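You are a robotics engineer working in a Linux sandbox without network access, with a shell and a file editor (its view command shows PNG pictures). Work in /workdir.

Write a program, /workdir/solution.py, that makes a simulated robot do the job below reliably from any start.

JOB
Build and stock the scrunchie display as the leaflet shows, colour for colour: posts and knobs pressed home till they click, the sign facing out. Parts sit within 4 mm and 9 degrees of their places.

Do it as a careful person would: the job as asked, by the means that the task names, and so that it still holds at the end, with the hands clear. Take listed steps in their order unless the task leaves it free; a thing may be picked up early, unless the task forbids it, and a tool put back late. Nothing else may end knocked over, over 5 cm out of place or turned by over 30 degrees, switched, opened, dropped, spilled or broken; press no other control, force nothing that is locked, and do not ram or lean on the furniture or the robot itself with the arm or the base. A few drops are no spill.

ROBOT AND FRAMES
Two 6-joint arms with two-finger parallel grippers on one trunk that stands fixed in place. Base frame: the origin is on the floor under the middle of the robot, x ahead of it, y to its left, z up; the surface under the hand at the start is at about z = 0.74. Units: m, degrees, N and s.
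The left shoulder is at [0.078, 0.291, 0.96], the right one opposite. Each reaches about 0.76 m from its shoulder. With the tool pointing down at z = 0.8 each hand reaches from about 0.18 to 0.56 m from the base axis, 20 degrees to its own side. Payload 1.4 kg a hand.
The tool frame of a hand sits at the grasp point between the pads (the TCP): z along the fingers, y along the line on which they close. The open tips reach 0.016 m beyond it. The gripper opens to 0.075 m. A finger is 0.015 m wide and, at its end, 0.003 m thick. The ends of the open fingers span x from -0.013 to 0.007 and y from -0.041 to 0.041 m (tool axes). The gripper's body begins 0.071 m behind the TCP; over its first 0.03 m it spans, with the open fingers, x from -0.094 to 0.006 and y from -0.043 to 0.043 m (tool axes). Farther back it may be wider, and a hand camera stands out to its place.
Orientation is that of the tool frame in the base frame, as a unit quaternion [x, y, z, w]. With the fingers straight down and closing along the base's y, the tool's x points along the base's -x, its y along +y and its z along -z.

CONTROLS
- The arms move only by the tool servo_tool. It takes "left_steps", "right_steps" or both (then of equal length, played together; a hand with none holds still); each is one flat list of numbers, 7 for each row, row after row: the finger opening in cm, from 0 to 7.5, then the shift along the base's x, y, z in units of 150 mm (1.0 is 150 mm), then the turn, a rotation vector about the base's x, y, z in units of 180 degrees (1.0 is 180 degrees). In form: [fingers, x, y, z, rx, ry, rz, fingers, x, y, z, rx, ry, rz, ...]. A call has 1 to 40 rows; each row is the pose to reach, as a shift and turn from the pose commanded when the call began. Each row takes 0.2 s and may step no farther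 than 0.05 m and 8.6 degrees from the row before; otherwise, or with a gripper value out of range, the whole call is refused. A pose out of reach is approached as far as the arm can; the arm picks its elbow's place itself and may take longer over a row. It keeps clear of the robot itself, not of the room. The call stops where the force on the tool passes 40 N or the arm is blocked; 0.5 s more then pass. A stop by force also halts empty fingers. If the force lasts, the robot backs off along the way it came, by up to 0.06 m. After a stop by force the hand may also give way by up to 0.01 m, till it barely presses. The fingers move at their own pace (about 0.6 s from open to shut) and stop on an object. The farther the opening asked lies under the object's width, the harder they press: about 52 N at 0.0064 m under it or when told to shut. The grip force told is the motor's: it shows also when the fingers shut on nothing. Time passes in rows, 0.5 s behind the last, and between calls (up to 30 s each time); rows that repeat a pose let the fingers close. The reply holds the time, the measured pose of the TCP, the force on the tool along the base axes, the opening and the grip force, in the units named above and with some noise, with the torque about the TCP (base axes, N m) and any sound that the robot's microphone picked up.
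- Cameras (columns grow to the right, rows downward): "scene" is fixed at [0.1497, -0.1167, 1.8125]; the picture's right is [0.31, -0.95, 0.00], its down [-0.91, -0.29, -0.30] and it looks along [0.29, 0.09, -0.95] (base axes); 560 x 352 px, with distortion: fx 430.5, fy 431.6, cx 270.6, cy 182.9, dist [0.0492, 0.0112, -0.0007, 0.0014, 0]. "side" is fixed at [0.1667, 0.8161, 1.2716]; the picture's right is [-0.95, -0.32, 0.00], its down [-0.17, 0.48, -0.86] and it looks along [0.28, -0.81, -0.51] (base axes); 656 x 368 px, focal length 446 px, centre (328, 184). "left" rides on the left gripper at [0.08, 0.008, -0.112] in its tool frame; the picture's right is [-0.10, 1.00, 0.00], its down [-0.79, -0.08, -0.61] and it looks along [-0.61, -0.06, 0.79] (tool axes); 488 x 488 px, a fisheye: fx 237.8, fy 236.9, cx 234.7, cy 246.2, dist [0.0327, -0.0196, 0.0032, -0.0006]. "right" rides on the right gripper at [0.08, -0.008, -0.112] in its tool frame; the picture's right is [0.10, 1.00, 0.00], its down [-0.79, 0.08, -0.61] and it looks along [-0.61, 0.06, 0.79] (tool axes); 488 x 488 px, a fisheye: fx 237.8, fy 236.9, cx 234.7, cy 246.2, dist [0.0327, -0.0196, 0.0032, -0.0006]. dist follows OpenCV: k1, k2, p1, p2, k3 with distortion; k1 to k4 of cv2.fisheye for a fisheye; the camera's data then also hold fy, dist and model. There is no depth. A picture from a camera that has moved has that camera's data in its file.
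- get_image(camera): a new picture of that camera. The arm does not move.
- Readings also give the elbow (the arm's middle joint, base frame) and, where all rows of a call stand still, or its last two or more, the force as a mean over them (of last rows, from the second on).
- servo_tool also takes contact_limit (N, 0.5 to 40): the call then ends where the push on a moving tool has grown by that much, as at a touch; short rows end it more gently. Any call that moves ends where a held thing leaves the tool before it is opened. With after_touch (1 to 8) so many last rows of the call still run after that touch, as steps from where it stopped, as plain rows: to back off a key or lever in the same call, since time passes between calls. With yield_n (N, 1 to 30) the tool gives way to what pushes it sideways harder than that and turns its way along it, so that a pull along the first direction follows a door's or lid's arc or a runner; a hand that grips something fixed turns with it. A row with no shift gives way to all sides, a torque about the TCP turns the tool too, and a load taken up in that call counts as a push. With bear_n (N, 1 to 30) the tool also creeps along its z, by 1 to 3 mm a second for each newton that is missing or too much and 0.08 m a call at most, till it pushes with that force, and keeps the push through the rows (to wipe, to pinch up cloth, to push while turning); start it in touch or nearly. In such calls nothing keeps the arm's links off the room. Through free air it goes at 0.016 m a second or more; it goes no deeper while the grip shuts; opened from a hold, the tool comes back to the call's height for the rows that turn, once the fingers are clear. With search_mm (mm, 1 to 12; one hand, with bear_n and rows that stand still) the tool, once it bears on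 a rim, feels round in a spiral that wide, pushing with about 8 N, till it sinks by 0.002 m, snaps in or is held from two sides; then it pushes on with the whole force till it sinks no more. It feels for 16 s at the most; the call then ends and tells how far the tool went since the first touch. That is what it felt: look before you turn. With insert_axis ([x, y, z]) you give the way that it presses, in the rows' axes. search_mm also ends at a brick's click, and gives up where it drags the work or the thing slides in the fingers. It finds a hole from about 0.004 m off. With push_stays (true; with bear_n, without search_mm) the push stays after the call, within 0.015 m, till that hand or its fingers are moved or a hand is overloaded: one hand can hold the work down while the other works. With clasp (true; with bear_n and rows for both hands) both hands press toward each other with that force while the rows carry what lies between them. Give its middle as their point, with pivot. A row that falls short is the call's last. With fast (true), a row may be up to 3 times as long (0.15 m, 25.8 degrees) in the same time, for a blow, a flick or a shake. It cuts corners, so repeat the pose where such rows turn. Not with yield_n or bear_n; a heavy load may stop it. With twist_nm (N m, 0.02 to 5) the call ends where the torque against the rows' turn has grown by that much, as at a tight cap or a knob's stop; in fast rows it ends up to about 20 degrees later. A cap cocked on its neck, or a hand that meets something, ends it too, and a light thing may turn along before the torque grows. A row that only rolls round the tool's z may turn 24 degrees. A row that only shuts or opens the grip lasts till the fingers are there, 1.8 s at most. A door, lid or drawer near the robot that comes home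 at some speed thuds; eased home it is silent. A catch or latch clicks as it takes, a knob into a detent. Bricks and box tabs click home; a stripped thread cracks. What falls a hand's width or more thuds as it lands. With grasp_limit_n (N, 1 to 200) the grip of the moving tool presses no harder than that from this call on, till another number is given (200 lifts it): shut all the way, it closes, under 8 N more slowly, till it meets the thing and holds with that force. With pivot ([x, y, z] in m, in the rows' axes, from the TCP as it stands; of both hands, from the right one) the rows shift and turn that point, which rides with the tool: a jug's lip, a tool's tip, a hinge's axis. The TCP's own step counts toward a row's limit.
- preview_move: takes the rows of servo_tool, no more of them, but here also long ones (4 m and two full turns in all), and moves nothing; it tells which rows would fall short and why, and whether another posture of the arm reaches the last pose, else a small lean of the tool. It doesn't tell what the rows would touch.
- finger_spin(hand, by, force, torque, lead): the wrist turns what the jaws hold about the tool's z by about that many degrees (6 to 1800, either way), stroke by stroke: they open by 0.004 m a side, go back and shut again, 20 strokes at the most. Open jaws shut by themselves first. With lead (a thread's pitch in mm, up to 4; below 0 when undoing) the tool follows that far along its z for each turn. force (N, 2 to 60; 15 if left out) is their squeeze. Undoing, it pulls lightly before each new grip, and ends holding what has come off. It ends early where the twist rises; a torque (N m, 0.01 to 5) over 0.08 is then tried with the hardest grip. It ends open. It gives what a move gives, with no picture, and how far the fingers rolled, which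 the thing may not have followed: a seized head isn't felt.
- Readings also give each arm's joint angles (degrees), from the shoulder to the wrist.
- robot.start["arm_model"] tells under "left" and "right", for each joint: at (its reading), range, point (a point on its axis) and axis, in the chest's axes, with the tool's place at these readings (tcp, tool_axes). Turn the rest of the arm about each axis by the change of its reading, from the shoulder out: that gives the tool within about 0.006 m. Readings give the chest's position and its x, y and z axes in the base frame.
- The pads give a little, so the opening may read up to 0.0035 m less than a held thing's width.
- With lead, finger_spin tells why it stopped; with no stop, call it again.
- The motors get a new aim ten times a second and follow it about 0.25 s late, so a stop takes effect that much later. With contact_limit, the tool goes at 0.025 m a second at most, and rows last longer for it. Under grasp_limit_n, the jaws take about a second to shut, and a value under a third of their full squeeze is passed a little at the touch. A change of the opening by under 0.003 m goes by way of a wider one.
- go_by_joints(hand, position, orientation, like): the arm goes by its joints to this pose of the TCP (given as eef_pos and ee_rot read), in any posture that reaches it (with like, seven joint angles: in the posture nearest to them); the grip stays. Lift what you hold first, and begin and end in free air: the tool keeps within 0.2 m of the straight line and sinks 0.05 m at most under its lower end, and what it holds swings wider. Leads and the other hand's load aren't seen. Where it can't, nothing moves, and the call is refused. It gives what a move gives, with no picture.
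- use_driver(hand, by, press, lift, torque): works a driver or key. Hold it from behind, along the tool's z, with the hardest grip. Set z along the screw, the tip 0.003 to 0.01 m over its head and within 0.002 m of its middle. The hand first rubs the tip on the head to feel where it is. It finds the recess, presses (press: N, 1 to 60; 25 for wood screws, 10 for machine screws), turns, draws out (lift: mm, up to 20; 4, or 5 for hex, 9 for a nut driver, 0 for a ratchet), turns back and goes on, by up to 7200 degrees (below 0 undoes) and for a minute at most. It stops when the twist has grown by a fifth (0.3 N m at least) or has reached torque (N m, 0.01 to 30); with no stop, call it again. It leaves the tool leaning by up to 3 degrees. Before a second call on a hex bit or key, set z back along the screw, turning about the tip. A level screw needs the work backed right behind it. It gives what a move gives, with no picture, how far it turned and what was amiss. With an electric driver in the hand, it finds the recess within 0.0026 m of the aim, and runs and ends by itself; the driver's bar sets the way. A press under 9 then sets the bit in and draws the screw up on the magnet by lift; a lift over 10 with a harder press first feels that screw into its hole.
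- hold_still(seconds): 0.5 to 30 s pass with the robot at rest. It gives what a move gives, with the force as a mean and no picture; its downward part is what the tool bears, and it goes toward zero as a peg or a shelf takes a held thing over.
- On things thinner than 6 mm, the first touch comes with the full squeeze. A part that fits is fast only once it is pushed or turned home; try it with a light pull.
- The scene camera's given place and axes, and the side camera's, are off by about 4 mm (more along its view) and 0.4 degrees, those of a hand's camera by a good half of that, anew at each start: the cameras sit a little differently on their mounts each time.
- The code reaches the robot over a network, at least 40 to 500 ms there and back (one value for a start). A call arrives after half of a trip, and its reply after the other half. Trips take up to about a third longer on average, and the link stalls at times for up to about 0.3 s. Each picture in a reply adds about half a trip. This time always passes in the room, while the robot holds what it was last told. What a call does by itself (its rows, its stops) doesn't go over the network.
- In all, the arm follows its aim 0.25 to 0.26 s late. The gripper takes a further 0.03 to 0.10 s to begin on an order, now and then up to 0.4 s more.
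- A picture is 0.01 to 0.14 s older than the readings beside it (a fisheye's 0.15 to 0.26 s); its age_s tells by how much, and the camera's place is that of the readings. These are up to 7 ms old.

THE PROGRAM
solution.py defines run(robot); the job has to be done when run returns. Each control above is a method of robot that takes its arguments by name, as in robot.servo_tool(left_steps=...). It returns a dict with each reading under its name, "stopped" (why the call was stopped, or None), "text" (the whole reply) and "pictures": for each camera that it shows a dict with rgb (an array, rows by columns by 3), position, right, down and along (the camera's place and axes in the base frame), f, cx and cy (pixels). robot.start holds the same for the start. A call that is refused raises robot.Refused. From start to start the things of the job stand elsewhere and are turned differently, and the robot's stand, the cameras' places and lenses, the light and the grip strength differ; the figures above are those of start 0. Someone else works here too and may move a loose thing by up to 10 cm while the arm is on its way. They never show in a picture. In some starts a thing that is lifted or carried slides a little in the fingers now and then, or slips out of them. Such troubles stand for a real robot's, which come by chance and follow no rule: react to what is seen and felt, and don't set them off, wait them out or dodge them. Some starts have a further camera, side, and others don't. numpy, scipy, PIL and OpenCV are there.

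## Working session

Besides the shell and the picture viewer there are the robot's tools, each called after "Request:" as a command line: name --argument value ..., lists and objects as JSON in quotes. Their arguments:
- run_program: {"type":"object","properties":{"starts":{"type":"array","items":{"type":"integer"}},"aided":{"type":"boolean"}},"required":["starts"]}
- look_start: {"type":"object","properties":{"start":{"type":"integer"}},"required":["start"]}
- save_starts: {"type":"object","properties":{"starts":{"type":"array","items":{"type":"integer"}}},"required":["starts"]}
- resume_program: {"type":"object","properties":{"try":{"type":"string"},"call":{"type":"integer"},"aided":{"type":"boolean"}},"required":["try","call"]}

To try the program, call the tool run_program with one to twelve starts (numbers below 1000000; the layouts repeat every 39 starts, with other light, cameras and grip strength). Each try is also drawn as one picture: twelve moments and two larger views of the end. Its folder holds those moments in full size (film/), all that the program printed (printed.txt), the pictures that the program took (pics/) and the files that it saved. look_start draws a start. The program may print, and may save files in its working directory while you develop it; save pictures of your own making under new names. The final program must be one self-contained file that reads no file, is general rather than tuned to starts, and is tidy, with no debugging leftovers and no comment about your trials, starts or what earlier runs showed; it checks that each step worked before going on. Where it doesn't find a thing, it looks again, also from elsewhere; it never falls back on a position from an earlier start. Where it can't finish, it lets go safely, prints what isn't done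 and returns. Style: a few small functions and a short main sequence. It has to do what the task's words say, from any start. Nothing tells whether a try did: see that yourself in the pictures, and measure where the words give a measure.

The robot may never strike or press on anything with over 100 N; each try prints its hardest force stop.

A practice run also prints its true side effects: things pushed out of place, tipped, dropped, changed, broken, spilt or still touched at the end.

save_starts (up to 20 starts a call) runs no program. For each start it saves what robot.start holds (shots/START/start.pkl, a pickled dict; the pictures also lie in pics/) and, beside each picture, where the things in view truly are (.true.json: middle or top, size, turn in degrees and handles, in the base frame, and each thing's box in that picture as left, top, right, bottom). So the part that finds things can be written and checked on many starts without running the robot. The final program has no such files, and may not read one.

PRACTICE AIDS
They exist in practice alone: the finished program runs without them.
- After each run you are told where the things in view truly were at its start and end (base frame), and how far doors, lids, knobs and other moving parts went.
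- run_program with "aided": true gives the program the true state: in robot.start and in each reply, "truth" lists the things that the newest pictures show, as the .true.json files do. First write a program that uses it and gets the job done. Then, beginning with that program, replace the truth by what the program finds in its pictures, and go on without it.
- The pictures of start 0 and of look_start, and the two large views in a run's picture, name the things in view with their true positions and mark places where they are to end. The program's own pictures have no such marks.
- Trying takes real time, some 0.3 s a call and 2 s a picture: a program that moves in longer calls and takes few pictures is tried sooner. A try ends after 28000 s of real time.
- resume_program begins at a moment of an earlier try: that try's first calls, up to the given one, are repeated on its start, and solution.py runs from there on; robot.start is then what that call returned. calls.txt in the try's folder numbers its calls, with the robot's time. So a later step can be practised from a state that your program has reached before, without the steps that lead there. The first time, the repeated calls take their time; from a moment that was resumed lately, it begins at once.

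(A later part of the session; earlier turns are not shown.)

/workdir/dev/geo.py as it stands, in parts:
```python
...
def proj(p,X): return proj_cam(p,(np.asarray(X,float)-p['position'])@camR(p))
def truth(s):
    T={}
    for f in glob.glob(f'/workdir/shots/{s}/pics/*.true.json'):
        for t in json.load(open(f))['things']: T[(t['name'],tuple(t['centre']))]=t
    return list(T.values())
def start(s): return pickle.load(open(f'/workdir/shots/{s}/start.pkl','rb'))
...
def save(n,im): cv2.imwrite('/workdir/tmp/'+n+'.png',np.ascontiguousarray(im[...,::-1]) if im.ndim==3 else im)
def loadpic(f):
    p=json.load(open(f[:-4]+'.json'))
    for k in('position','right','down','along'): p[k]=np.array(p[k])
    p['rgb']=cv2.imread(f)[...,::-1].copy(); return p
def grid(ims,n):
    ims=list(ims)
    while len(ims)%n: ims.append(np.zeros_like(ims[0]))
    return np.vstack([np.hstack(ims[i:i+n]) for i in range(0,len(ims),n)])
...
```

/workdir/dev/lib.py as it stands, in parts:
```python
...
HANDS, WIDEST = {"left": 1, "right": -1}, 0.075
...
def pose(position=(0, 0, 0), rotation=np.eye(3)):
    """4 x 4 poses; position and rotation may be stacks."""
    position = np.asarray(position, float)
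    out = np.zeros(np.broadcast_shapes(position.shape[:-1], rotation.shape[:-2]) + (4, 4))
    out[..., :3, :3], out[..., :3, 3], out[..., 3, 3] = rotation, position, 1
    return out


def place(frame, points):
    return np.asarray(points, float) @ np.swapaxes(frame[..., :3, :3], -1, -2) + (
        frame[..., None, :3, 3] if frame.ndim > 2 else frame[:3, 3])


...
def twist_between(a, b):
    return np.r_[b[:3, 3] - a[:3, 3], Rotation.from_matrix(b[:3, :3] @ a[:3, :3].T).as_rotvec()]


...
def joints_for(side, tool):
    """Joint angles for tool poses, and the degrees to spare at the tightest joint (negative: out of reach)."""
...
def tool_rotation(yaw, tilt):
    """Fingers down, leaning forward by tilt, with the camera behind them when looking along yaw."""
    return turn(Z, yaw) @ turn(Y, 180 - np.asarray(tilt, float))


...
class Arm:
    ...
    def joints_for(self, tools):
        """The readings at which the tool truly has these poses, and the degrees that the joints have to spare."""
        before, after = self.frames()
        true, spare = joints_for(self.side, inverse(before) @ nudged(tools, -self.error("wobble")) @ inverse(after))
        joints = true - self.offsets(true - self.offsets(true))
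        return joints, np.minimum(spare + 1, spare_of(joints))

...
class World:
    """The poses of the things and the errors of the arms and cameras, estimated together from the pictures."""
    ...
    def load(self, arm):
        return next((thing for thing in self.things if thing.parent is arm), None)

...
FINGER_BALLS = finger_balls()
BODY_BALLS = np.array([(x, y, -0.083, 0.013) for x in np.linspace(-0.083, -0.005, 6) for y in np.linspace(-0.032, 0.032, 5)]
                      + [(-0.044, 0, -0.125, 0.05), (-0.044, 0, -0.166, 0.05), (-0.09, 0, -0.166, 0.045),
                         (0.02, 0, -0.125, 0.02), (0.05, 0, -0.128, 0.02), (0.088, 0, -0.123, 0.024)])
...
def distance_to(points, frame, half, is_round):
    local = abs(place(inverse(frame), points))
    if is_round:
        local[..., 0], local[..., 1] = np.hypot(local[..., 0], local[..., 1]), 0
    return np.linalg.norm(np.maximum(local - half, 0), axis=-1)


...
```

View /workdir/tmp/a.png

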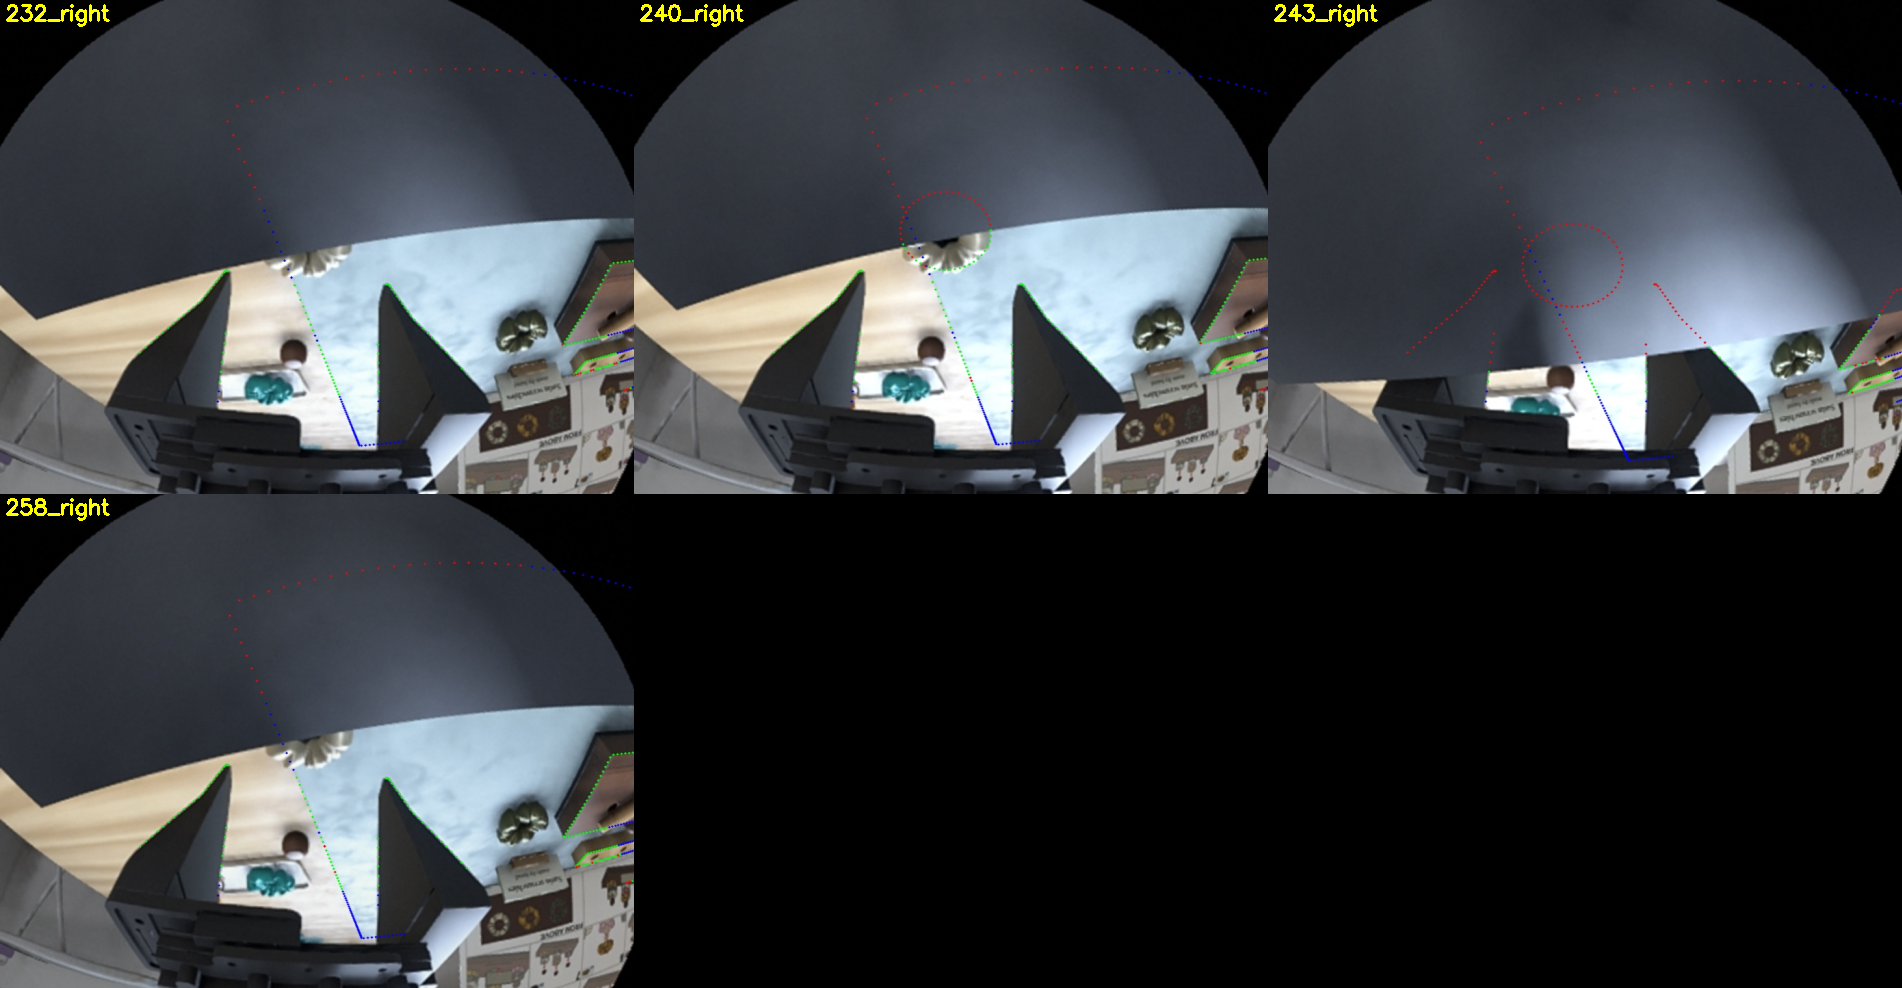

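```bash
cd /workdir/runs/011_start6; ls film; cd /workdir/dev; cat geo.py | head -40; python - <<'E'
from geo import *
import glob
fs=sorted(glob.glob('/workdir/runs/011_start6/film/*'))
a=[cv2.imread(f)[...,::-1] for f in (fs[0],fs[5])]
print([x.shape for x in a])
b=[cv2.resize(cv2.imread(f'/workdir/start0/pics/000_{n}.png')[...,::-1],(a[0].shape[1],a[0].shape[0])) for n in ('side','scene')]
save('a',grid(a+b,2))
E
```

```text
00_0s.png
01_47s.png
02_96s.png
03_164s.png
04_266s.png
05_368s.png
06_507s.png
07_585s.png
08_673s.png
09_757s.png
10_851s.png
11_949s.png
import numpy as np, cv2, json, glob, pickle
from scipy.spatial.transform import Rotation as Rot
np.set_printoptions(precision=4,suppress=True,linewidth=170)
def camR(p): return np.array([p['right'],p['down'],p['along']],float).T
def proj_cam(p,X):
    X=np.asarray(X,float); x,y,z=X[...,0],X[...,1],X[...,2]
    fy=p.get('fy',p['f']); d=p.get('dist')
    if p.get('model')=='fisheye':
        r=np.hypot(x,y)+1e-12; t=np.arctan2(r,z); t2=t*t
        s=t*(1+t2*(d[0]+t2*(d[1]+t2*(d[2]+t2*d[3]))))/r
        u,v=x*s,y*s
    else:
        u,v=x/z,y/z
        if d is not None:
            r2=u*u+v*v; k=1+r2*(d[0]+r2*(d[1]+r2*d[4]))
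            u,v=u*k+2*d[2]*u*v+d[3]*(r2+2*u*u), v*k+d[2]*(r2+2*v*v)+2*d[3]*u*v
    return np.stack([p['f']*u+p['cx'],fy*v+p['cy']],-1)
def proj(p,X): return proj_cam(p,(np.asarray(X,float)-p['position'])@camR(p))
def truth(s):
    T={}
    for f in glob.glob(f'/workdir/shots/{s}/pics/*.true.json'):
        for t in json.load(open(f))['things']: T[(t['name'],tuple(t['centre']))]=t
    return list(T.values())
def start(s): return pickle.load(open(f'/workdir/shots/{s}/start.pkl','rb'))
def warp(p,o,ex,ey,w,h):
    g=np.asarray(o)+np.arange(w)[None,:,None]*np.asarray(ex)+np.arange(h)[:,None,None]*np.asarray(ey)
    uv=proj(p,g).astype(np.float32)
    return cv2.remap(p['rgb'],uv[...,0],uv[...,1],cv2.INTER_CUBIC)
def save(n,im): cv2.imwrite('/workdir/tmp/'+n+'.png',np.ascontiguousarray(im[...,::-1]) if im.ndim==3 else im)
def loadpic(f):
    p=json.load(open(f[:-4]+'.json'))
    for k in('position','right','down','along'): p[k]=np.array(p[k])
    p['rgb']=cv2.imread(f)[...,::-1].copy(); return p
def grid(ims,n):
    ims=list(ims)
    while len(ims)%n: ims.append(np.zeros_like(ims[0]))
    return np.vstack([np.hstack(ims[i:i+n]) for i in range(0,len(ims),n)])
COL=dict(pink=(255,0,255),gold=(255,160,0),cream=(130,130,130),green=(0,160,0),teal=(0,200,220),red=(255,0,0),knob=(0,0,0),plinth=(140,70,20),table=(200,200,0),none=(0,0,255))
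def scatter(pts,xr,yr,size=(600,420)):
    im=np.full((size[1],size[0],3),255,np.uint8); f=lambda x,y:(int((x-xr[0])/(xr[1]-xr[0])*size[0]),int((yr[1]-y)/(yr[1]-yr[0])*size[1]))
[(400, 640, 3), (400, 640, 3)]
```

View /workdir/tmp/a.png

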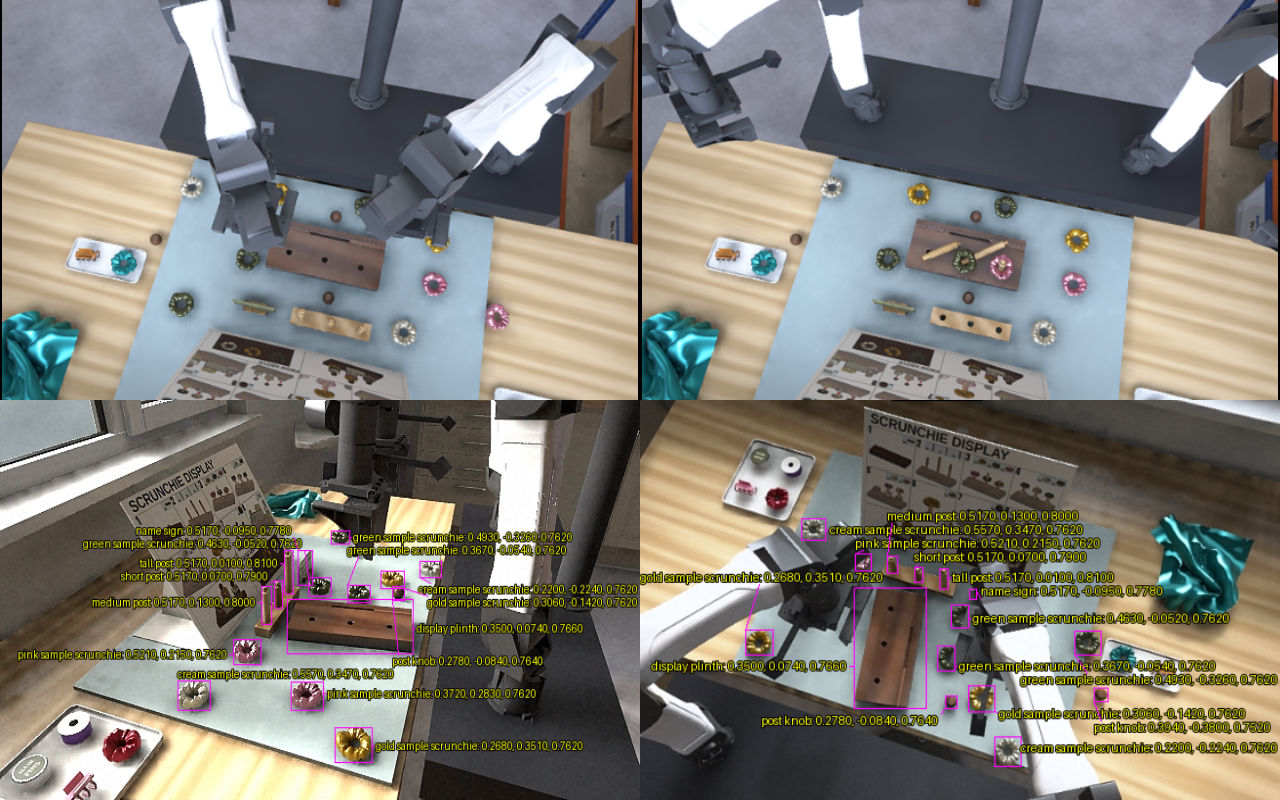

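```bash
cd /workdir/dev; ls ../runs/011_start6/pics | head -12 | tr '\n' ' '; python - <<'E'
from geo import *
import glob,itertools
fs=sorted(glob.glob('/workdir/runs/011_start6/pics/*scene.png'))
ims=[]
def draw(p,x1,hy,z1):
    im=cv2.resize(p['rgb'],None,fx=2,fy=2,interpolation=cv2.INTER_CUBIC); im=np.uint8(255*(im/255)**0.6)
    for a,b in (((x1,-hy,z1),(x1,hy,z1)),((x1,hy,z1),(-0.1,hy,z1)),((x1,-hy,z1),(-0.1,-hy,z1)),((x1,hy,z1),(x1,hy,0.6)),((0,0,z1),(0,0,1.5))):
        for u in proj(p,np.linspace(a,b,40)):
            if abs(u).max()<3000: cv2.circle(im,tuple(int(v*2+.5) for v in u),1,(255,0,0),-1)
    return cv2.resize(im,(960,570))
ims=[draw(loadpic(fs[1]),0.15,0.42,0.893)]
for s in (0,3,5,8,11,12):
    P=start(s)['pictures']
    if 'side' in P and len(ims)<4: ims.append(draw(P['side'],0.15,0.42,0.893))
save('a',grid(ims,2))
E
```

```text
000_left.json 000_left.png 000_right.json 000_right.png 000_scene.json 000_scene.png 000_side.json 000_side.png 005_scene.json 005_scene.png 009_left.json 009_left.png 
```

View /workdir/tmp/a.png

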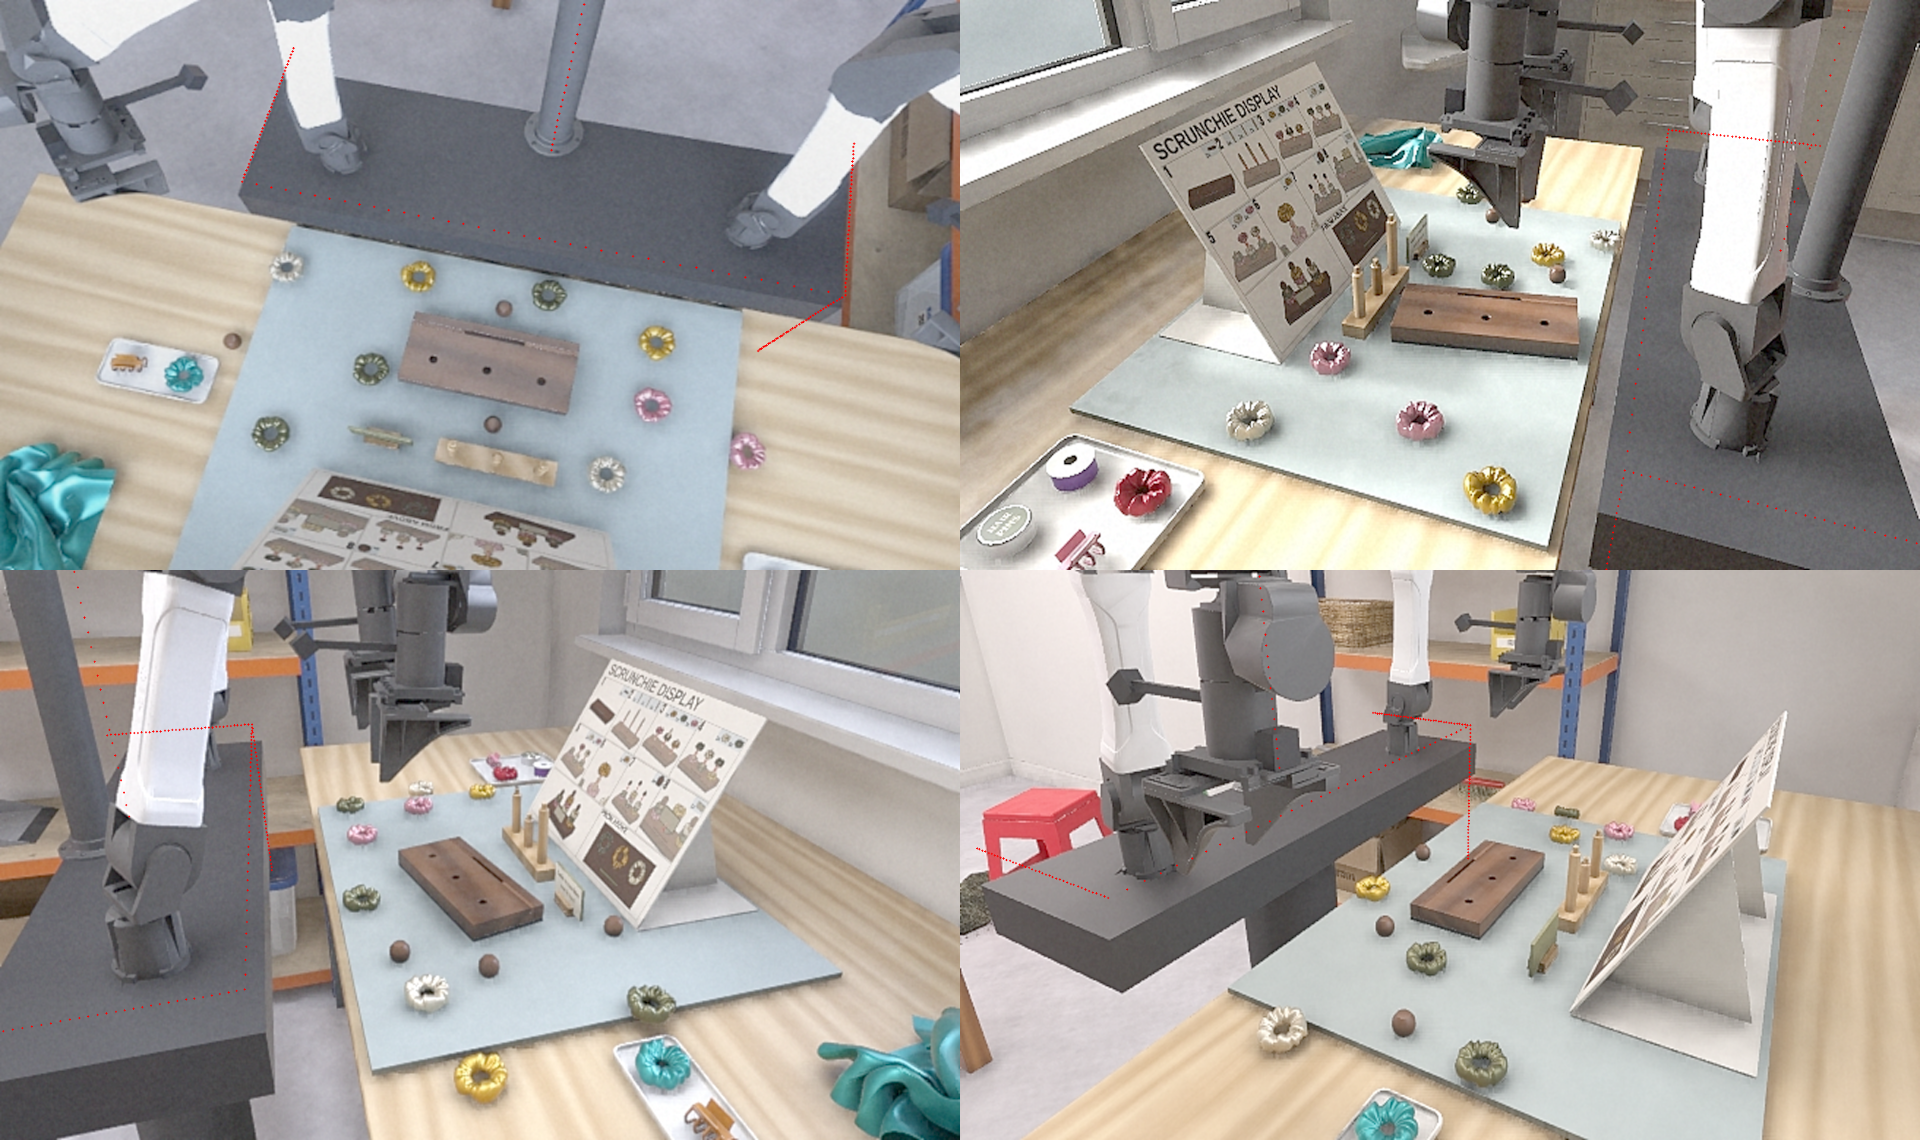

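```bash
cd /workdir/dev; python - <<'E'
from geo import *
from scipy.optimize import least_squares
S=[start(s)['pictures']['side'] for s in (0,3,5,8,11,12) if 'side' in start(s)['pictures']][:3]
sc=loadpic(sorted(glob.glob('/workdir/runs/011_start6/pics/*scene.png'))[1])
def o(p,u,v): h,w=p['rgb'].shape[:2]; return np.array([u/960*w,v/570*h])
obs=[(S[0],637,513,(0,1,0)),(S[0],696,148,(0,-1,0)),(S[1],272,463,(0,-1,0)),(S[1],263,171,(0,1,0)),(S[2],150,370,(0,-1,0)),(S[2],162,422,(0,-1,1)),(S[2],516,174,(0,1,0)),(S[2],22,319,(1,-1,0)),(sc,240,193,(0,-1,0))]
def r(q): return np.concatenate([proj(p,[q[k[0]],k[1]*q[2],q[3+k[2]]])-o(p,u,v) for p,u,v,k in obs])
s=least_squares(r,[0.16,-0.05,0.42,0.86,0.8]); print(s.x,s.fun.round(1))
print(start(6)['arm_model']['left'].keys() if isinstance(start(6)['arm_model']['left'],dict) else 0, [k for k in start(6)])
E
```

```text
[ 0.1644 -0.0761  0.4349  0.8568  0.7966] [ 0.5  0.7  0.6 -1.3 -2.1  1.4 -0.7 -0.2  1.   0.2  1.2 -0.3  1.9 -1.2  0.8 -2.  -2.2  3.9]
dict_keys(['at', 'range', 'point', 'axis', 'slides', 'tcp', 'tool_axes']) ['stopped', 'text', 'time', 'left_eef_pos', 'left_ee_rot', 'left_ft_force', 'left_torque', 'left_width', 'left_finger_force', 'left_joint angles', 'left_elbow', 'right_eef_pos', 'right_ee_rot', 'right_ft_force', 'right_torque', 'right_width', 'right_finger_force', 'right_joint angles', 'right_elbow', 'chest position', 'chest axes', 'pictures', 'arm_model']
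```

```bash
cd /workdir/runs; cut -c1-520 012_start6/printed.txt | tail -16; cd ../dev; python - <<'E'
from geo import *
import lib
# where things are over all the layouts: near edge
import collections
R=collections.defaultdict(list)
for s in range(39):
    for t in truth(s):
        n=t['name']; k='ring' if 'scrunchie' in n else 'knob' if 'knob' in n else 'plinth' if 'plinth' in n else None
        if k: R[k].append((round(t['centre'][0],3),round(t['centre'][1],3),s))
for k in R: print(k,len(R[k]),sorted(R[k])[:14])
E
```

```text
[0. 0.] above [ 1.7 -2.6  5.6] down [ 1.5 -2.5 -0.6] seen [ 1.5 -3.2  0. ] F [-1.5, 0.9, 7.2] None err [-3.8 -4.2  0.5] tilt 3/1 [-0.596 -0.01  -0.803]
[1. 0.] above [1.  0.5 0.5] down [-0.4  0.1 -9.4] seen [ -0.3   0.5 -10.4] F [-0.3, 0.0, 0.6] None err [-3.2 -4.   0.1] tilt 2/0 [-0.595 -0.01  -0.803]
[-1.  0.] above [-2.7  1.5 -0.1] down [-2.8  0.6 -0.7] seen [-2.2  0.3  0.2] F [-0.4, 1.1, 5.0] None err [-3.  -4.2 -0.3] tilt 2/0 [-0.598 -0.009 -0.802]
[0. 1.] above [-0.9  1.   2.2] down [-0.5  0.3 -7.4] seen [-0.3  0.7 -8.2] F [0.1, 0.2, 1.4] None err [-3.2 -4.7  0.3] tilt 2/0 [-0.598 -0.009 -0.802]
[ 0. -1.] above [-0.  -1.1  0.8] down [ 0.5 -1.4 -0.7] seen [ 0.1 -2.3 -0. ] F [-1.1, 1.6, 4.8] None err [-3.  -4.5  0.5] tilt 2/0 [-0.598 -0.009 -0.801]
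[2. 0.] above [2.7 1.1 1.4] down [ 2.7 -0.3  0.1] seen [4.8 0.9 0.2] F [0.3, 1.0, 5.3] None err [-3.7 -4.4 -0.3] tilt 2/0 [-0.6   -0.009 -0.8  ]
[-2.  0.] above [-2.7  0.2  1.1] down [-2.1  0.6  0.2] seen [-2.6 -1.5  0.2] F [-1.6, 2.0, 5.3] None err [-3.  -4.6 -0.3] tilt 2/0 [-0.6   -0.009 -0.8  ]
[0. 2.] above [-1.6  1.9  1.6] down [-0.6  1.6  0.4] seen [0.3 2.1 0.3] F [-0.2, 0.0, 8.3] None err [-3.7 -4.  -0.2] tilt 2/0 [-0.602 -0.009 -0.799]
[ 0. -2.] above [ 0.2 -2.1  0.9] down [ 0.4 -3.2 -0.2] seen [ 1.  -3.8 -0. ] F [-0.8, 1.1, 6.6] None err [-3.5 -4.4  0.5] tilt 3/1 [-0.602 -0.009 -0.798]
[0. 0.] above [-0.2  0.1  2.4] down [-0.3  0.5 -9.1] seen [-0.3  0.6 -9.7] F [0.3, -0.3, 0.7] None err [-3.5 -4.3 -0.2] tilt 2/0 [-0.602 -0.009 -0.799]
[ 58.   2. 143.  10.  69. -39.] 32.0 every row is in reach
[ 63.  22. 116.  40.  89.   2.] 46.0 left hand would fall short: row 1 (row 1: the arm would meet the robot's body; short by 0.006 m and 1.0 degrees; no clear posture reaches the last pose from here; it does with the tool turned by [-7.0, 13.0, 0.0] degrees about the base axes)
[ 65.  18. 120.  26.  83. -25.] 48.0 every row is in reach
calls 153 real 333
plinth 39 [(0.303, 0.117, 21), (0.317, -0.044, 32), (0.322, -0.02, 6), (0.336, 0.023, 31), (0.336, 0.136, 19), (0.341, -0.041, 26), (0.347, -0.022, 15), (0.35, 0.074, 0), (0.363, 0.075, 12), (0.369, -0.04, 11), (0.369, 0.071, 23), (0.372, 0.03, 5), (0.372, 0.13, 16), (0.383, 0.068, 8)]
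ring 351 [(0.191, 0.046, 6), (0.202, -0.156, 6), (0.207, 0.378, 23), (0.22, -0.224, 0), (0.222, 0.518, 16), (0.224, -0.256, 32), (0.224, 0.348, 38), (0.226, -0.056, 5), (0.226, 0.391, 12), (0.227, -0.207, 12), (0.228, -0.245, 18), (0.228, -0.208, 31), (0.229, 0.331, 15), (0.229, 0.339, 19)]
knob 78 [(0.224, -0.184, 32), (0.231, 0.089, 5), (0.239, -0.09, 18), (0.245, -0.096, 38), (0.247, 0.037, 8), (0.25, -0.008, 18), (0.25, 0.029, 12), (0.256, -0.247, 15), (0.265, -0.247, 33), (0.274, -0.249, 20), (0.276, -0.037, 27), (0.277, 0.009, 16), (0.278, -0.084, 0), (0.279, -0.322, 12)]
```

```bash
cd /workdir; cat > solution.py <<'E'
import sys; sys.path.insert(0,'/workdir/dev')
from lib import *
import pickle,time
def run(robot):
    w=World(robot); rng=np.random.default_rng(int(abs(robot.start['left_eef_pos'][0])*1e4)); out=[]; t0=time.time()
    while len(out)<70 and time.time()-t0<400:
        arm=w.arms[rng.choice(list(HANDS))]; y=arm.side*rng.uniform(-0.15,0.5); z=rng.uniform(0.765,0.85); yaw=rng.uniform(-180,180); tilt=rng.choice([-15,0,0,15,15,30,42])
        xs=np.arange(0.36,0.165,-0.005); T=pose(np.c_[xs,0*xs+y,0*xs+z],tool_rotation(yaw,tilt)); j,sp=joints_for(arm.side,T)
        if sp[:32].min()<3: continue
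        op=rng.choice([2.0,7.5]); rows=[]
        for t in T: st=twist_between(arm.read_tool,t); rows+=[op,*st[:3]/0.15,*st[3:]/np.pi]
        o=robot.preview_move(**{arm.name+'_steps':[float(v) for v in rows]})
        out.append((arm.side,y,z,yaw,tilt,op,xs,sp,o['text']))
    pickle.dump(out,open('probe.pkl','wb')); print(len(out),time.time()-t0)
E
```

```text
(no output)
```

Request:
run_program --starts '[6,22]' --aided true

```text
start 6: the program ran to its end; ended at 13 s after 70 calls; force stops 0; side effects: none; picture: runs/013_start6/film.png
truly, at the start (base frame, m): display plinth middle [0.322, -0.02, 0.766], turned -90.0 degrees; pink sample scrunchie middle [0.373, 0.363, 0.756], turned 164.0 degrees; green sample scrunchie middle [0.368, -0.189, 0.762], turned -178.0 degrees; green sample scrunchie middle [0.191, 0.046, 0.762], turned -170.0 degrees; cream sample scrunchie middle [0.231, -0.361, 0.762], turned -179.0 degrees; pink sample scrunchie middle [0.335, 0.223, 0.762], turned 67.0 degrees; gold sample scrunchie middle [0.202, -0.156, 0.762], turned -89.0 degrees; gold sample scrunchie middle [0.234, 0.217, 0.762], turned 7.0 degrees; green sample scrunchie middle [0.495, -0.303, 0.762], turned -40.0 degrees; cream sample scrunchie middle [0.45, 0.174, 0.762], turned 2.0 degrees; name sign middle [0.467, -0.145, 0.778], turned -90.0 degrees; short post middle [0.467, 0.02, 0.79], turned -90.0 degrees; post knob middle [0.367, -0.407, 0.752], turned -15.0 degrees; tall post middle [0.467, -0.04, 0.81], turned -90.0 degrees; post knob middle [0.414, 0.005, 0.764], turned -178.0 degrees; medium post middle [0.467, 0.08, 0.8], turned -90.0 degrees
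truly, at the end (base frame, m): display plinth middle [0.322, -0.02, 0.766], turned -90.0 degrees; pink sample scrunchie middle [0.373, 0.363, 0.756], turned 164.0 degrees; green sample scrunchie middle [0.368, -0.189, 0.762], turned -178.0 degrees; green sample scrunchie middle [0.191, 0.046, 0.762], turned -170.0 degrees; cream sample scrunchie middle [0.231, -0.361, 0.762], turned -179.0 degrees; pink sample scrunchie middle [0.335, 0.223, 0.762], turned 67.0 degrees; gold sample scrunchie middle [0.202, -0.156, 0.762], turned -89.0 degrees; gold sample scrunchie middle [0.234, 0.217, 0.762], turned 7.0 degrees; green sample scrunchie middle [0.495, -0.303, 0.762], turned -40.0 degrees; cream sample scrunchie middle [0.45, 0.174, 0.762], turned 2.0 degrees; name sign middle [0.467, -0.145, 0.778], turned -90.0 degrees; short post middle [0.467, 0.02, 0.79], turned -90.0 degrees; post knob middle [0.367, -0.407, 0.752], turned -15.0 degrees; tall post middle [0.467, -0.04, 0.81], turned -90.0 degrees; post knob middle [0.414, 0.005, 0.764], turned -178.0 degrees; medium post middle [0.467, 0.08, 0.8], turned -90.0 degrees
70 59.66860365867615

start 22: the program ran to its end; ended at 4 s after 70 calls; force stops 0; side effects: none; picture: runs/013_start22/film.png
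truly, at the start (base frame, m): display plinth middle [0.472, 0.03, 0.766], turned -90.0 degrees; pink sample scrunchie middle [0.319, 0.124, 0.762], turned 136.0 degrees; green sample scrunchie middle [0.349, -0.06, 0.762], turned 130.0 degrees; green sample scrunchie middle [0.412, 0.3, 0.762], turned -31.0 degrees; cream sample scrunchie middle [0.453, -0.281, 0.762], turned 180.0 degrees; pink sample scrunchie middle [0.529, 0.324, 0.762], turned 98.0 degrees; gold sample scrunchie middle [0.327, -0.171, 0.762], turned -10.0 degrees; gold sample scrunchie middle [0.448, 0.438, 0.75], turned 152.0 degrees; green sample scrunchie middle [0.416, -0.177, 0.762], turned 81.0 degrees; cream sample scrunchie middle [0.526, 0.233, 0.762], turned 167.0 degrees; name sign middle [0.617, -0.095, 0.778], turned -90.0 degrees; short post middle [0.617, 0.07, 0.79], turned -90.0 degrees; post knob middle [0.493, -0.355, 0.752], turned -112.0 degrees; tall post middle [0.617, 0.01, 0.81], turned -90.0 degrees; post knob middle [0.631, -0.236, 0.764], turned -4.0 degrees; medium post middle [0.617, 0.13, 0.8], turned -90.0 degrees
truly, at the end (base frame, m): display plinth middle [0.472, 0.03, 0.766], turned -90.0 degrees; pink sample scrunchie middle [0.319, 0.124, 0.762], turned 136.0 degrees; green sample scrunchie middle [0.349, -0.06, 0.762], turned 130.0 degrees; green sample scrunchie middle [0.412, 0.3, 0.762], turned -31.0 degrees; cream sample scrunchie middle [0.453, -0.281, 0.762], turned 180.0 degrees; pink sample scrunchie middle [0.529, 0.324, 0.762], turned 98.0 degrees; gold sample scrunchie middle [0.327, -0.171, 0.762], turned -10.0 degrees; gold sample scrunchie middle [0.448, 0.438, 0.75], turned 152.0 degrees; green sample scrunchie middle [0.416, -0.177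, 0.762], turned 81.0 degrees; cream sample scrunchie middle [0.526, 0.233, 0.762], turned 167.0 degrees; name sign middle [0.617, -0.095, 0.778], turned -90.0 degrees; short post middle [0.617, 0.07, 0.79], turned -90.0 degrees; post knob middle [0.493, -0.355, 0.752], turned -112.0 degrees; tall post middle [0.617, 0.01, 0.81], turned -90.0 degrees; post knob middle [0.631, -0.236, 0.764], turned -4.0 degrees; medium post middle [0.617, 0.13, 0.8], turned -90.0 degrees
70 46.377453088760376
```

```bash
cd /workdir/dev; cat > t40.py <<'E'
from dbg import *
import re
P=sum([pickle.load(open(f'/workdir/runs/013_start{s}/probe.pkl','rb')) for s in (6,22)],[])
SL=(pose([0.044,0,0.827]),np.array([0.12,0.435,0.03]),False)
print([p[-1][:260] for p in P if 'short' in p[-1]][:2])
res=[]
for side,y,z,yaw,tilt,op,xs,sp,text in P:
    m=re.search(r'\(row (\d+): ([^;]*);',text); k=int(m[1])-1 if m else len(xs)-1
    T=pose([xs[k],y,z],tool_rotation(yaw,tilt)); f=FINGER_BALLS+[0,op/200,0,0]; f=np.vstack([f,f*[1,-1,1,1]])
    d=[(distance_to(place(T,b[:,:3]),*SL)-b[:,3]).min()*1000 for b in (f,BODY_BALLS[:30],BODY_BALLS[30:33],BODY_BALLS[33:])]
    cam=distance_to(place(T,[0.08,0,-0.112]),*SL)*1000
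    res.append((m[2][:34] if m else 'ok',round(y*side,2),round(z,3),round(yaw*side),int(tilt),op,round(xs[k],3),np.round(d).astype(int).tolist(),round(cam),round(sp[k])))
for r in sorted(res,key=lambda r:(r[0],-min(r[7][:3]))):
    if r[0]!='ok' or min(r[7][:3])<4: print(*r)
E
python t40.py | cut -c1-600 | sed 's/the arm would meet the robot.s bod/BODY/' | awk 'NR==1 || NR%2==0' | head -70
```

```text
["left hand would fall short: row 37, 38, 39 (row 37: BODYy; short by 0.007 m and 0.0 degrees; no clear posture reaches the last pose from here)", "right hand would fall short: row 33, 34, 35, 36, 37, 38, 39 (row 33: the arm would meet the robot's body; short by 0.006 m and 0.0 degrees; no clear posture reaches the last pose from here)"]
ok 0.36 0.774 -6 -15 7.5 0.17 [2, 16, 35, 27] 46 28
the arm would meet the other arm -0.04 0.782 3 0 7.5 0.36 [186, 186, 195, 94] 122 21
the arm would meet the other arm -0.06 0.785 13 15 7.5 0.36 [162, 160, 164, 61] 94 25
the arm would meet the other arm 0.01 0.832 -23 0 2.0 0.33 [152, 156, 180, 106] 127 28
the arm would meet the other arm -0.13 0.834 -63 30 2.0 0.36 [154, 146, 164, 115] 143 28
the arm would meet the other arm -0.12 0.845 -68 15 7.5 0.36 [140, 162, 183, 150] 173 11
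the arm would meet the other arm -0.06 0.814 -77 15 7.5 0.36 [133, 153, 167, 154] 178 25
the arm would meet the other arm -0.15 0.795 -62 30 7.5 0.36 [127, 138, 147, 107] 137 26
the arm would meet the other arm -0.06 0.782 -137 15 2.0 0.36 [126, 121, 147, 217] 273 24
the arm would meet the other arm 0.03 0.849 -163 0 7.5 0.36 [109, 118, 143, 225] 292 3
the arm would meet the other arm 0.04 0.841 -118 -15 7.5 0.36 [99, 114, 136, 199] 246 26
the arm would meet the other arm 0.04 0.786 -126 -15 2.0 0.36 [113, 98, 92, 176] 232 33
BODY 0.49 0.77 28 15 7.5 0.27 [105, 89, 86, -15] 13 39
BODY 0.15 0.824 9 42 7.5 0.315 [96, 87, 84, -19] 18 26
BODY 0.27 0.796 28 30 7.5 0.295 [72, 71, 80, -14] 21 19
BODY 0.08 0.775 -31 15 2.0 0.26 [63, 52, 66, -10] 7 43
BODY 0.17 0.767 24 42 2.0 0.31 [91, 73, 48, -13] 23 25
BODY 0.22 0.833 -16 30 2.0 0.24 [42, 47, 69, 15] 33 13
BODY 0.32 0.831 11 0 7.5 0.22 [41, 66, 90, 73] 86 31
BODY 0.23 0.844 -20 0 2.0 0.21 [35, 67, 92, 86] 99 33
BODY 0.39 0.817 83 30 2.0 0.225 [25, 29, 57, 25] 48 17
BODY 0.09 0.77 -50 15 2.0 0.235 [34, 23, 40, -15] 3 36
BODY 0.33 0.848 81 42 2.0 0.21 [23, 43, 69, 8] 32 16
BODY 0.33 0.829 82 0 2.0 0.21 [22, 44, 61, 77] 91 24
BODY 0.16 0.824 -69 0 2.0 0.21 [22, 40, 61, 68] 81 39
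BODY 0.27 0.785 -118 15 2.0 0.245 [22, 26, 47, 94] 132 7
BODY 0.04 0.828 -99 15 2.0 0.21 [21, 42, 62, 69] 86 50
BODY 0.47 0.795 -51 0 2.0 0.205 [20, 19, 43, 67] 111 28
BODY 0.1 0.795 -71 15 2.0 0.225 [23, 19, 45, 16] 36 35
BODY 0.15 0.847 -52 15 2.0 0.2 [17, 59, 79, 62] 78 30
BODY -0.11 0.811 -126 42 2.0 0.205 [16, 36, 54, 84] 120 41
BODY 0.44 0.824 -35 15 2.0 0.205 [15, 36, 60, 70] 87 29
BODY 0.36 0.792 -34 0 2.0 0.2 [15, 16, 44, 34] 47 21
BODY 0.12 0.804 -134 15 2.0 0.23 [14, 34, 49, 100] 144 30
BODY 0.45 0.81 -33 0 2.0 0.195 [13, 27, 53, 62] 86 30
BODY 0.44 0.831 47 30 7.5 0.21 [13, 35, 58, 12] 31 13
BODY 0.41 0.834 -30 15 2.0 0.195 [10, 45, 66, 56] 70 24
BODY 0.2 0.795 20 15 2.0 0.2 [6, 8, 33, 10] 25 17
BODY -0.09 0.793 14 15 2.0 0.195 [3, 6, 29, 8] 23 34
BODY 0.19 0.806 -121 30 7.5 0.22 [2, 38, 55, 88] 121 16
BODY 0.09 0.828 -134 15 7.5 0.215 [1, 50, 62, 103] 138 38
BODY 0.35 0.826 -99 0 7.5 0.22 [1, 40, 56, 91] 106 17
BODY 0.08 0.794 38 15 7.5 0.215 [-1, 13, 41, 10] 25 24
BODY 0.35 0.765 56 0 7.5 0.215 [-1, 14, 33, 8] 21 23
BODY 0.32 0.795 67 0 7.5 0.22 [-1, 23, 47, 41] 56 23
BODY 0.17 0.828 -20 -15 7.5 0.185 [-1, 48, 72, 83] 100 39
BODY -0.13 0.793 -102 15 7.5 0.23 [-1, 28, 43, 72] 92 27
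BODY 0.15 0.848 -3 42 2.0 0.18 [-1, 43, 64, 0] 21 17
BODY 0.32 0.839 108 0 7.5 0.215 [-1, 52, 63, 101] 121 22
BODY 0.19 0.846 -51 15 7.5 0.2 [-2, 58, 79, 61] 77 24
BODY 0.08 0.847 -107 42 7.5 0.205 [-2, 48, 76, 64] 84 29
BODY 0.32 0.825 -27 -15 7.5 0.185 [-2, 43, 67, 80] 97 31
BODY 0.11 0.847 -129 0 7.5 0.21 [-2, 60, 67, 110] 141 44
BODY 0.03 0.83 22 0 7.5 0.185 [-2, 44, 66, 72] 85 39
BODY 0.2 0.847 71 15 7.5 0.205 [-2, 59, 80, 62] 78 11
BODY 0.37 0.799 22 -15 7.5 0.18 [-3, 22, 50, 54] 71 35
BODY 0.28 0.817 85 0 7.5 0.215 [-3, 35, 51, 70] 85 20
BODY 0.23 0.77 -75 15 7.5 0.225 [-3, 13, 28, 9] 34 16
BODY 0.44 0.792 89 15 7.5 0.225 [-3, 20, 42, 43] 63 26
BODY 0.09 0.768 -64 -15 7.5 0.21 [-3, 16, 32, 34] 47 42
BODY 0.32 0.847 -45 15 7.5 0.195 [-3, 58, 78, 62] 77 19
BODY 0.38 0.79 21 -15 7.5 0.18 [-3, 18, 46, 45] 62 35
BODY 0.25 0.832 83 15 7.5 0.21 [-3, 45, 67, 54] 71 17
BODY 0.29 0.772 99 0 7.5 0.235 [-4, 13, 25, 64] 88 17
BODY 0.41 0.796 -72 -15 7.5 0.215 [-4, 21, 38, 65] 79 21
BODY 0.35 0.83 -33 0 7.5 0.19 [-4, 44, 66, 72] 85 23
BODY 0.08 0.823 0 30 2.0 0.185 [-5, 27, 46, 4] 23 32
BODY 0.46 0.781 93 30 7.5 0.22 [-6, 13, 29, 39] 62 19
BODY 0.4 0.797 -24 42 2.0 0.225 [6, -8, 14, -7] 17 13
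```

```bash
cd /workdir/runs/011_start22; grep -v "mat .* pli" trace.txt | grep -v sightings | cut -c1-200 | sed -n '33,44p'; echo ...; grep -v "mat .* pli" trace.txt | tail -12 | cut -c1-200; grep -c . trace.txt; grep PRINT trace.txt | cut -c5-70 | sort | uniq -c; grep -A9 "plan_move sign" ../011_start6/trace.txt | head -0; tail -12 ../011_start6/trace.txt | grep -v "mat .* pli"| cut -c1-200
```

```text
130   servo left {'grasp_limit_n': 8} stopped None heard None w 0.0545 F [0.8, -0.3, 1.1] []
133     left  rin 0.83/0.8 [-0.2 -0.4  1.2][-0.7 -1.3 -0. ] err [7.1 3.9 1.1] tilt 0/2
136     left  rin 0.82/0.8 [-0.2  0.  -0. ][-0.6 -0.1 -0. ] err [ 7.3  3.3 -0.2] tilt 2/1 pos 0.23/0.8 [ 0.1 -0.2  0. ][-0.1  0.2  0. ] err [23.1 -1.1  9.9] tilt 89/0
139     left  rin 0.84/0.8 [-0.2  0.  -0. ][-0.2 -0.1  0. ] err [ 7.4  3.3 -0.1] tilt 2/1 pos 0.29/0.6 [ 0.1 -0.2  0. ][-0.1  0.3  0. ] err [23.3 -1.3  9.9] tilt 89/0
148     left  rin 0.71/0.9 [ 1.1 -0.1  1.2][-0.1  0.1 -0. ] err [ 6.5 -4.3 -9.1] tilt 34/0
148 plan_move ring green at [ 0.36  -0.056  0.762] cost 6.4 left tilt 30 direct
151     left  rin 0.79/1.0 [-3.4 -1.3  0.2][0. 0. 0.] err [ 7.6  2.7 -0.1] tilt 0/0
154     left  rin 0.78/1.0 [-0.3  0.2  0.2][0. 0. 0.] err [7.3 2.9 0.1] tilt 0/0
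159   servo left {'grasp_limit_n': 8} stopped None heard None w 0.0521 F [-1.0, 0.6, 0.5] []
162     left  rin 0.73/0.8 [-0.8  0.1 -1.1][0.4 0.5 0. ] err [ 7.8  2.7 -0.9] tilt 0/1
165     left  rin 0.79/0.8 [-0.4  0.2  0. ][-0.  -0.3 -0. ] err [ 9.3  3.5 -1.2] tilt 1/1 pos 0.29/1.0 [ 0.  -0.5  0.1][-0.3  0.1 -0. ] 
168     left  rin 0.80/0.8 [-0.1  0.   0. ][-0.1 -0.4 -0. ] err [ 8.7  2.8 -0.8] tilt 1/1 pos 0.26/0.9 [ 0.  -0.2  0. ][-0.1  0.   0. ] 
...
464   servo right {'bear_n': 20, 'search_mm': 4} stopped None heard None w 0.0254 F [1.8, 0.7, 10.7] [[0.0005, 0.0004, -0.0001]]
468     right  kno 0.60/0.4 [-0.5  0.8 -0.6][0. 0. 0.] err [7.2 5.3 7.9] tilt 21/0
468 plan_move sign None at [ 0.628 -0.092  0.778] cost 8.7 right tilt 30 direct
471     right  sig 0.74/1.0 [0.  0.4 0.2][ 0.1 -0.1  0. ] err [10.8  3.9  0.2] tilt 0/0
474     right  sig 0.78/1.0 [-0.1  0.1  0.1][ 0.1 -0.1  0.1] err [10.6  4.   0.3] tilt 0/0
477   servo right {'grasp_limit_n': 10} stopped None heard None w 0.0057 F [-1.4, 0.2, 2.3] []
479   servo right {'grasp_limit_n': 30} stopped None heard None w 0.0043 F [2.8, 0.3, -1.1] []
481     right  sig 0.84/0.4 [-0.7 -0.1  0.1][-0.3  0.8 -0.2] err [10.9  4.7 -1. ] tilt 13/14
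484     right  sig 0.83/0.4 [0.1 0.1 0. ][-0.2  0.1  0.1] err [10.   4.5 -1.5] tilt 2/1
487     right  sig 0.86/0.4 [ 0. -0. -0.][-0.1  0.  -0.1] err [10.1  4.3 -1. ] tilt 3/0
492   servo right {'bear_n': 8, 'search_mm': 4} stopped None heard None w 0.0043 F [-2.1, -1.8, 9.5] [[0.0, 0.0002, -0.0007]]
496     right  sig 0.73/0.2 [-0.7  0.  -0. ][-0.  -0.9 -0.5] err [ 17.7   0.5 -17. ] tilt 25/1
256
465     left  sig 0.85/1.0 [ 0.1 -0.1  0.2][-0.1  0.   0. ] err [-2.5 -3.2  0.4] tilt 0/0
470   servo left {'grasp_limit_n': 10} stopped None heard None w 0.0046 F [0.0, 0.2, 0.2] []
472   servo left {'grasp_limit_n': 30} stopped None heard None w 0.0043 F [-0.2, 0.6, -1.2] []
474     left  sig 0.84/0.5 [-0.2 -0.   0.3][-0.1  0.1 -0.3] err [-2.3 -2.5  0.3] tilt 1/0
477     left  sig 0.81/0.5 [-0.  0.  0.][-0.1 -0.2 -0.1] err [-3.7 -4.2 -0.1] tilt 1/0
480     left  sig 0.82/0.5 [-0.  0.  0.][-0.1 -0.1 -0. ] err [-3.4 -4.2 -0.4] tilt 1/0
485   servo left {'bear_n': 8, 'search_mm': 4} stopped stopped in row 3 (left hand): it sank and bears again, or is held from two sides; the commanded pose is now the measured one heard None w 0.0043 
489     left  sig 0.83/1.0 [ 0.1 -0.2  0.9][ 0.1  0.  -0.4] err [-3.4 -2.6  0.9] tilt 0/0
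```

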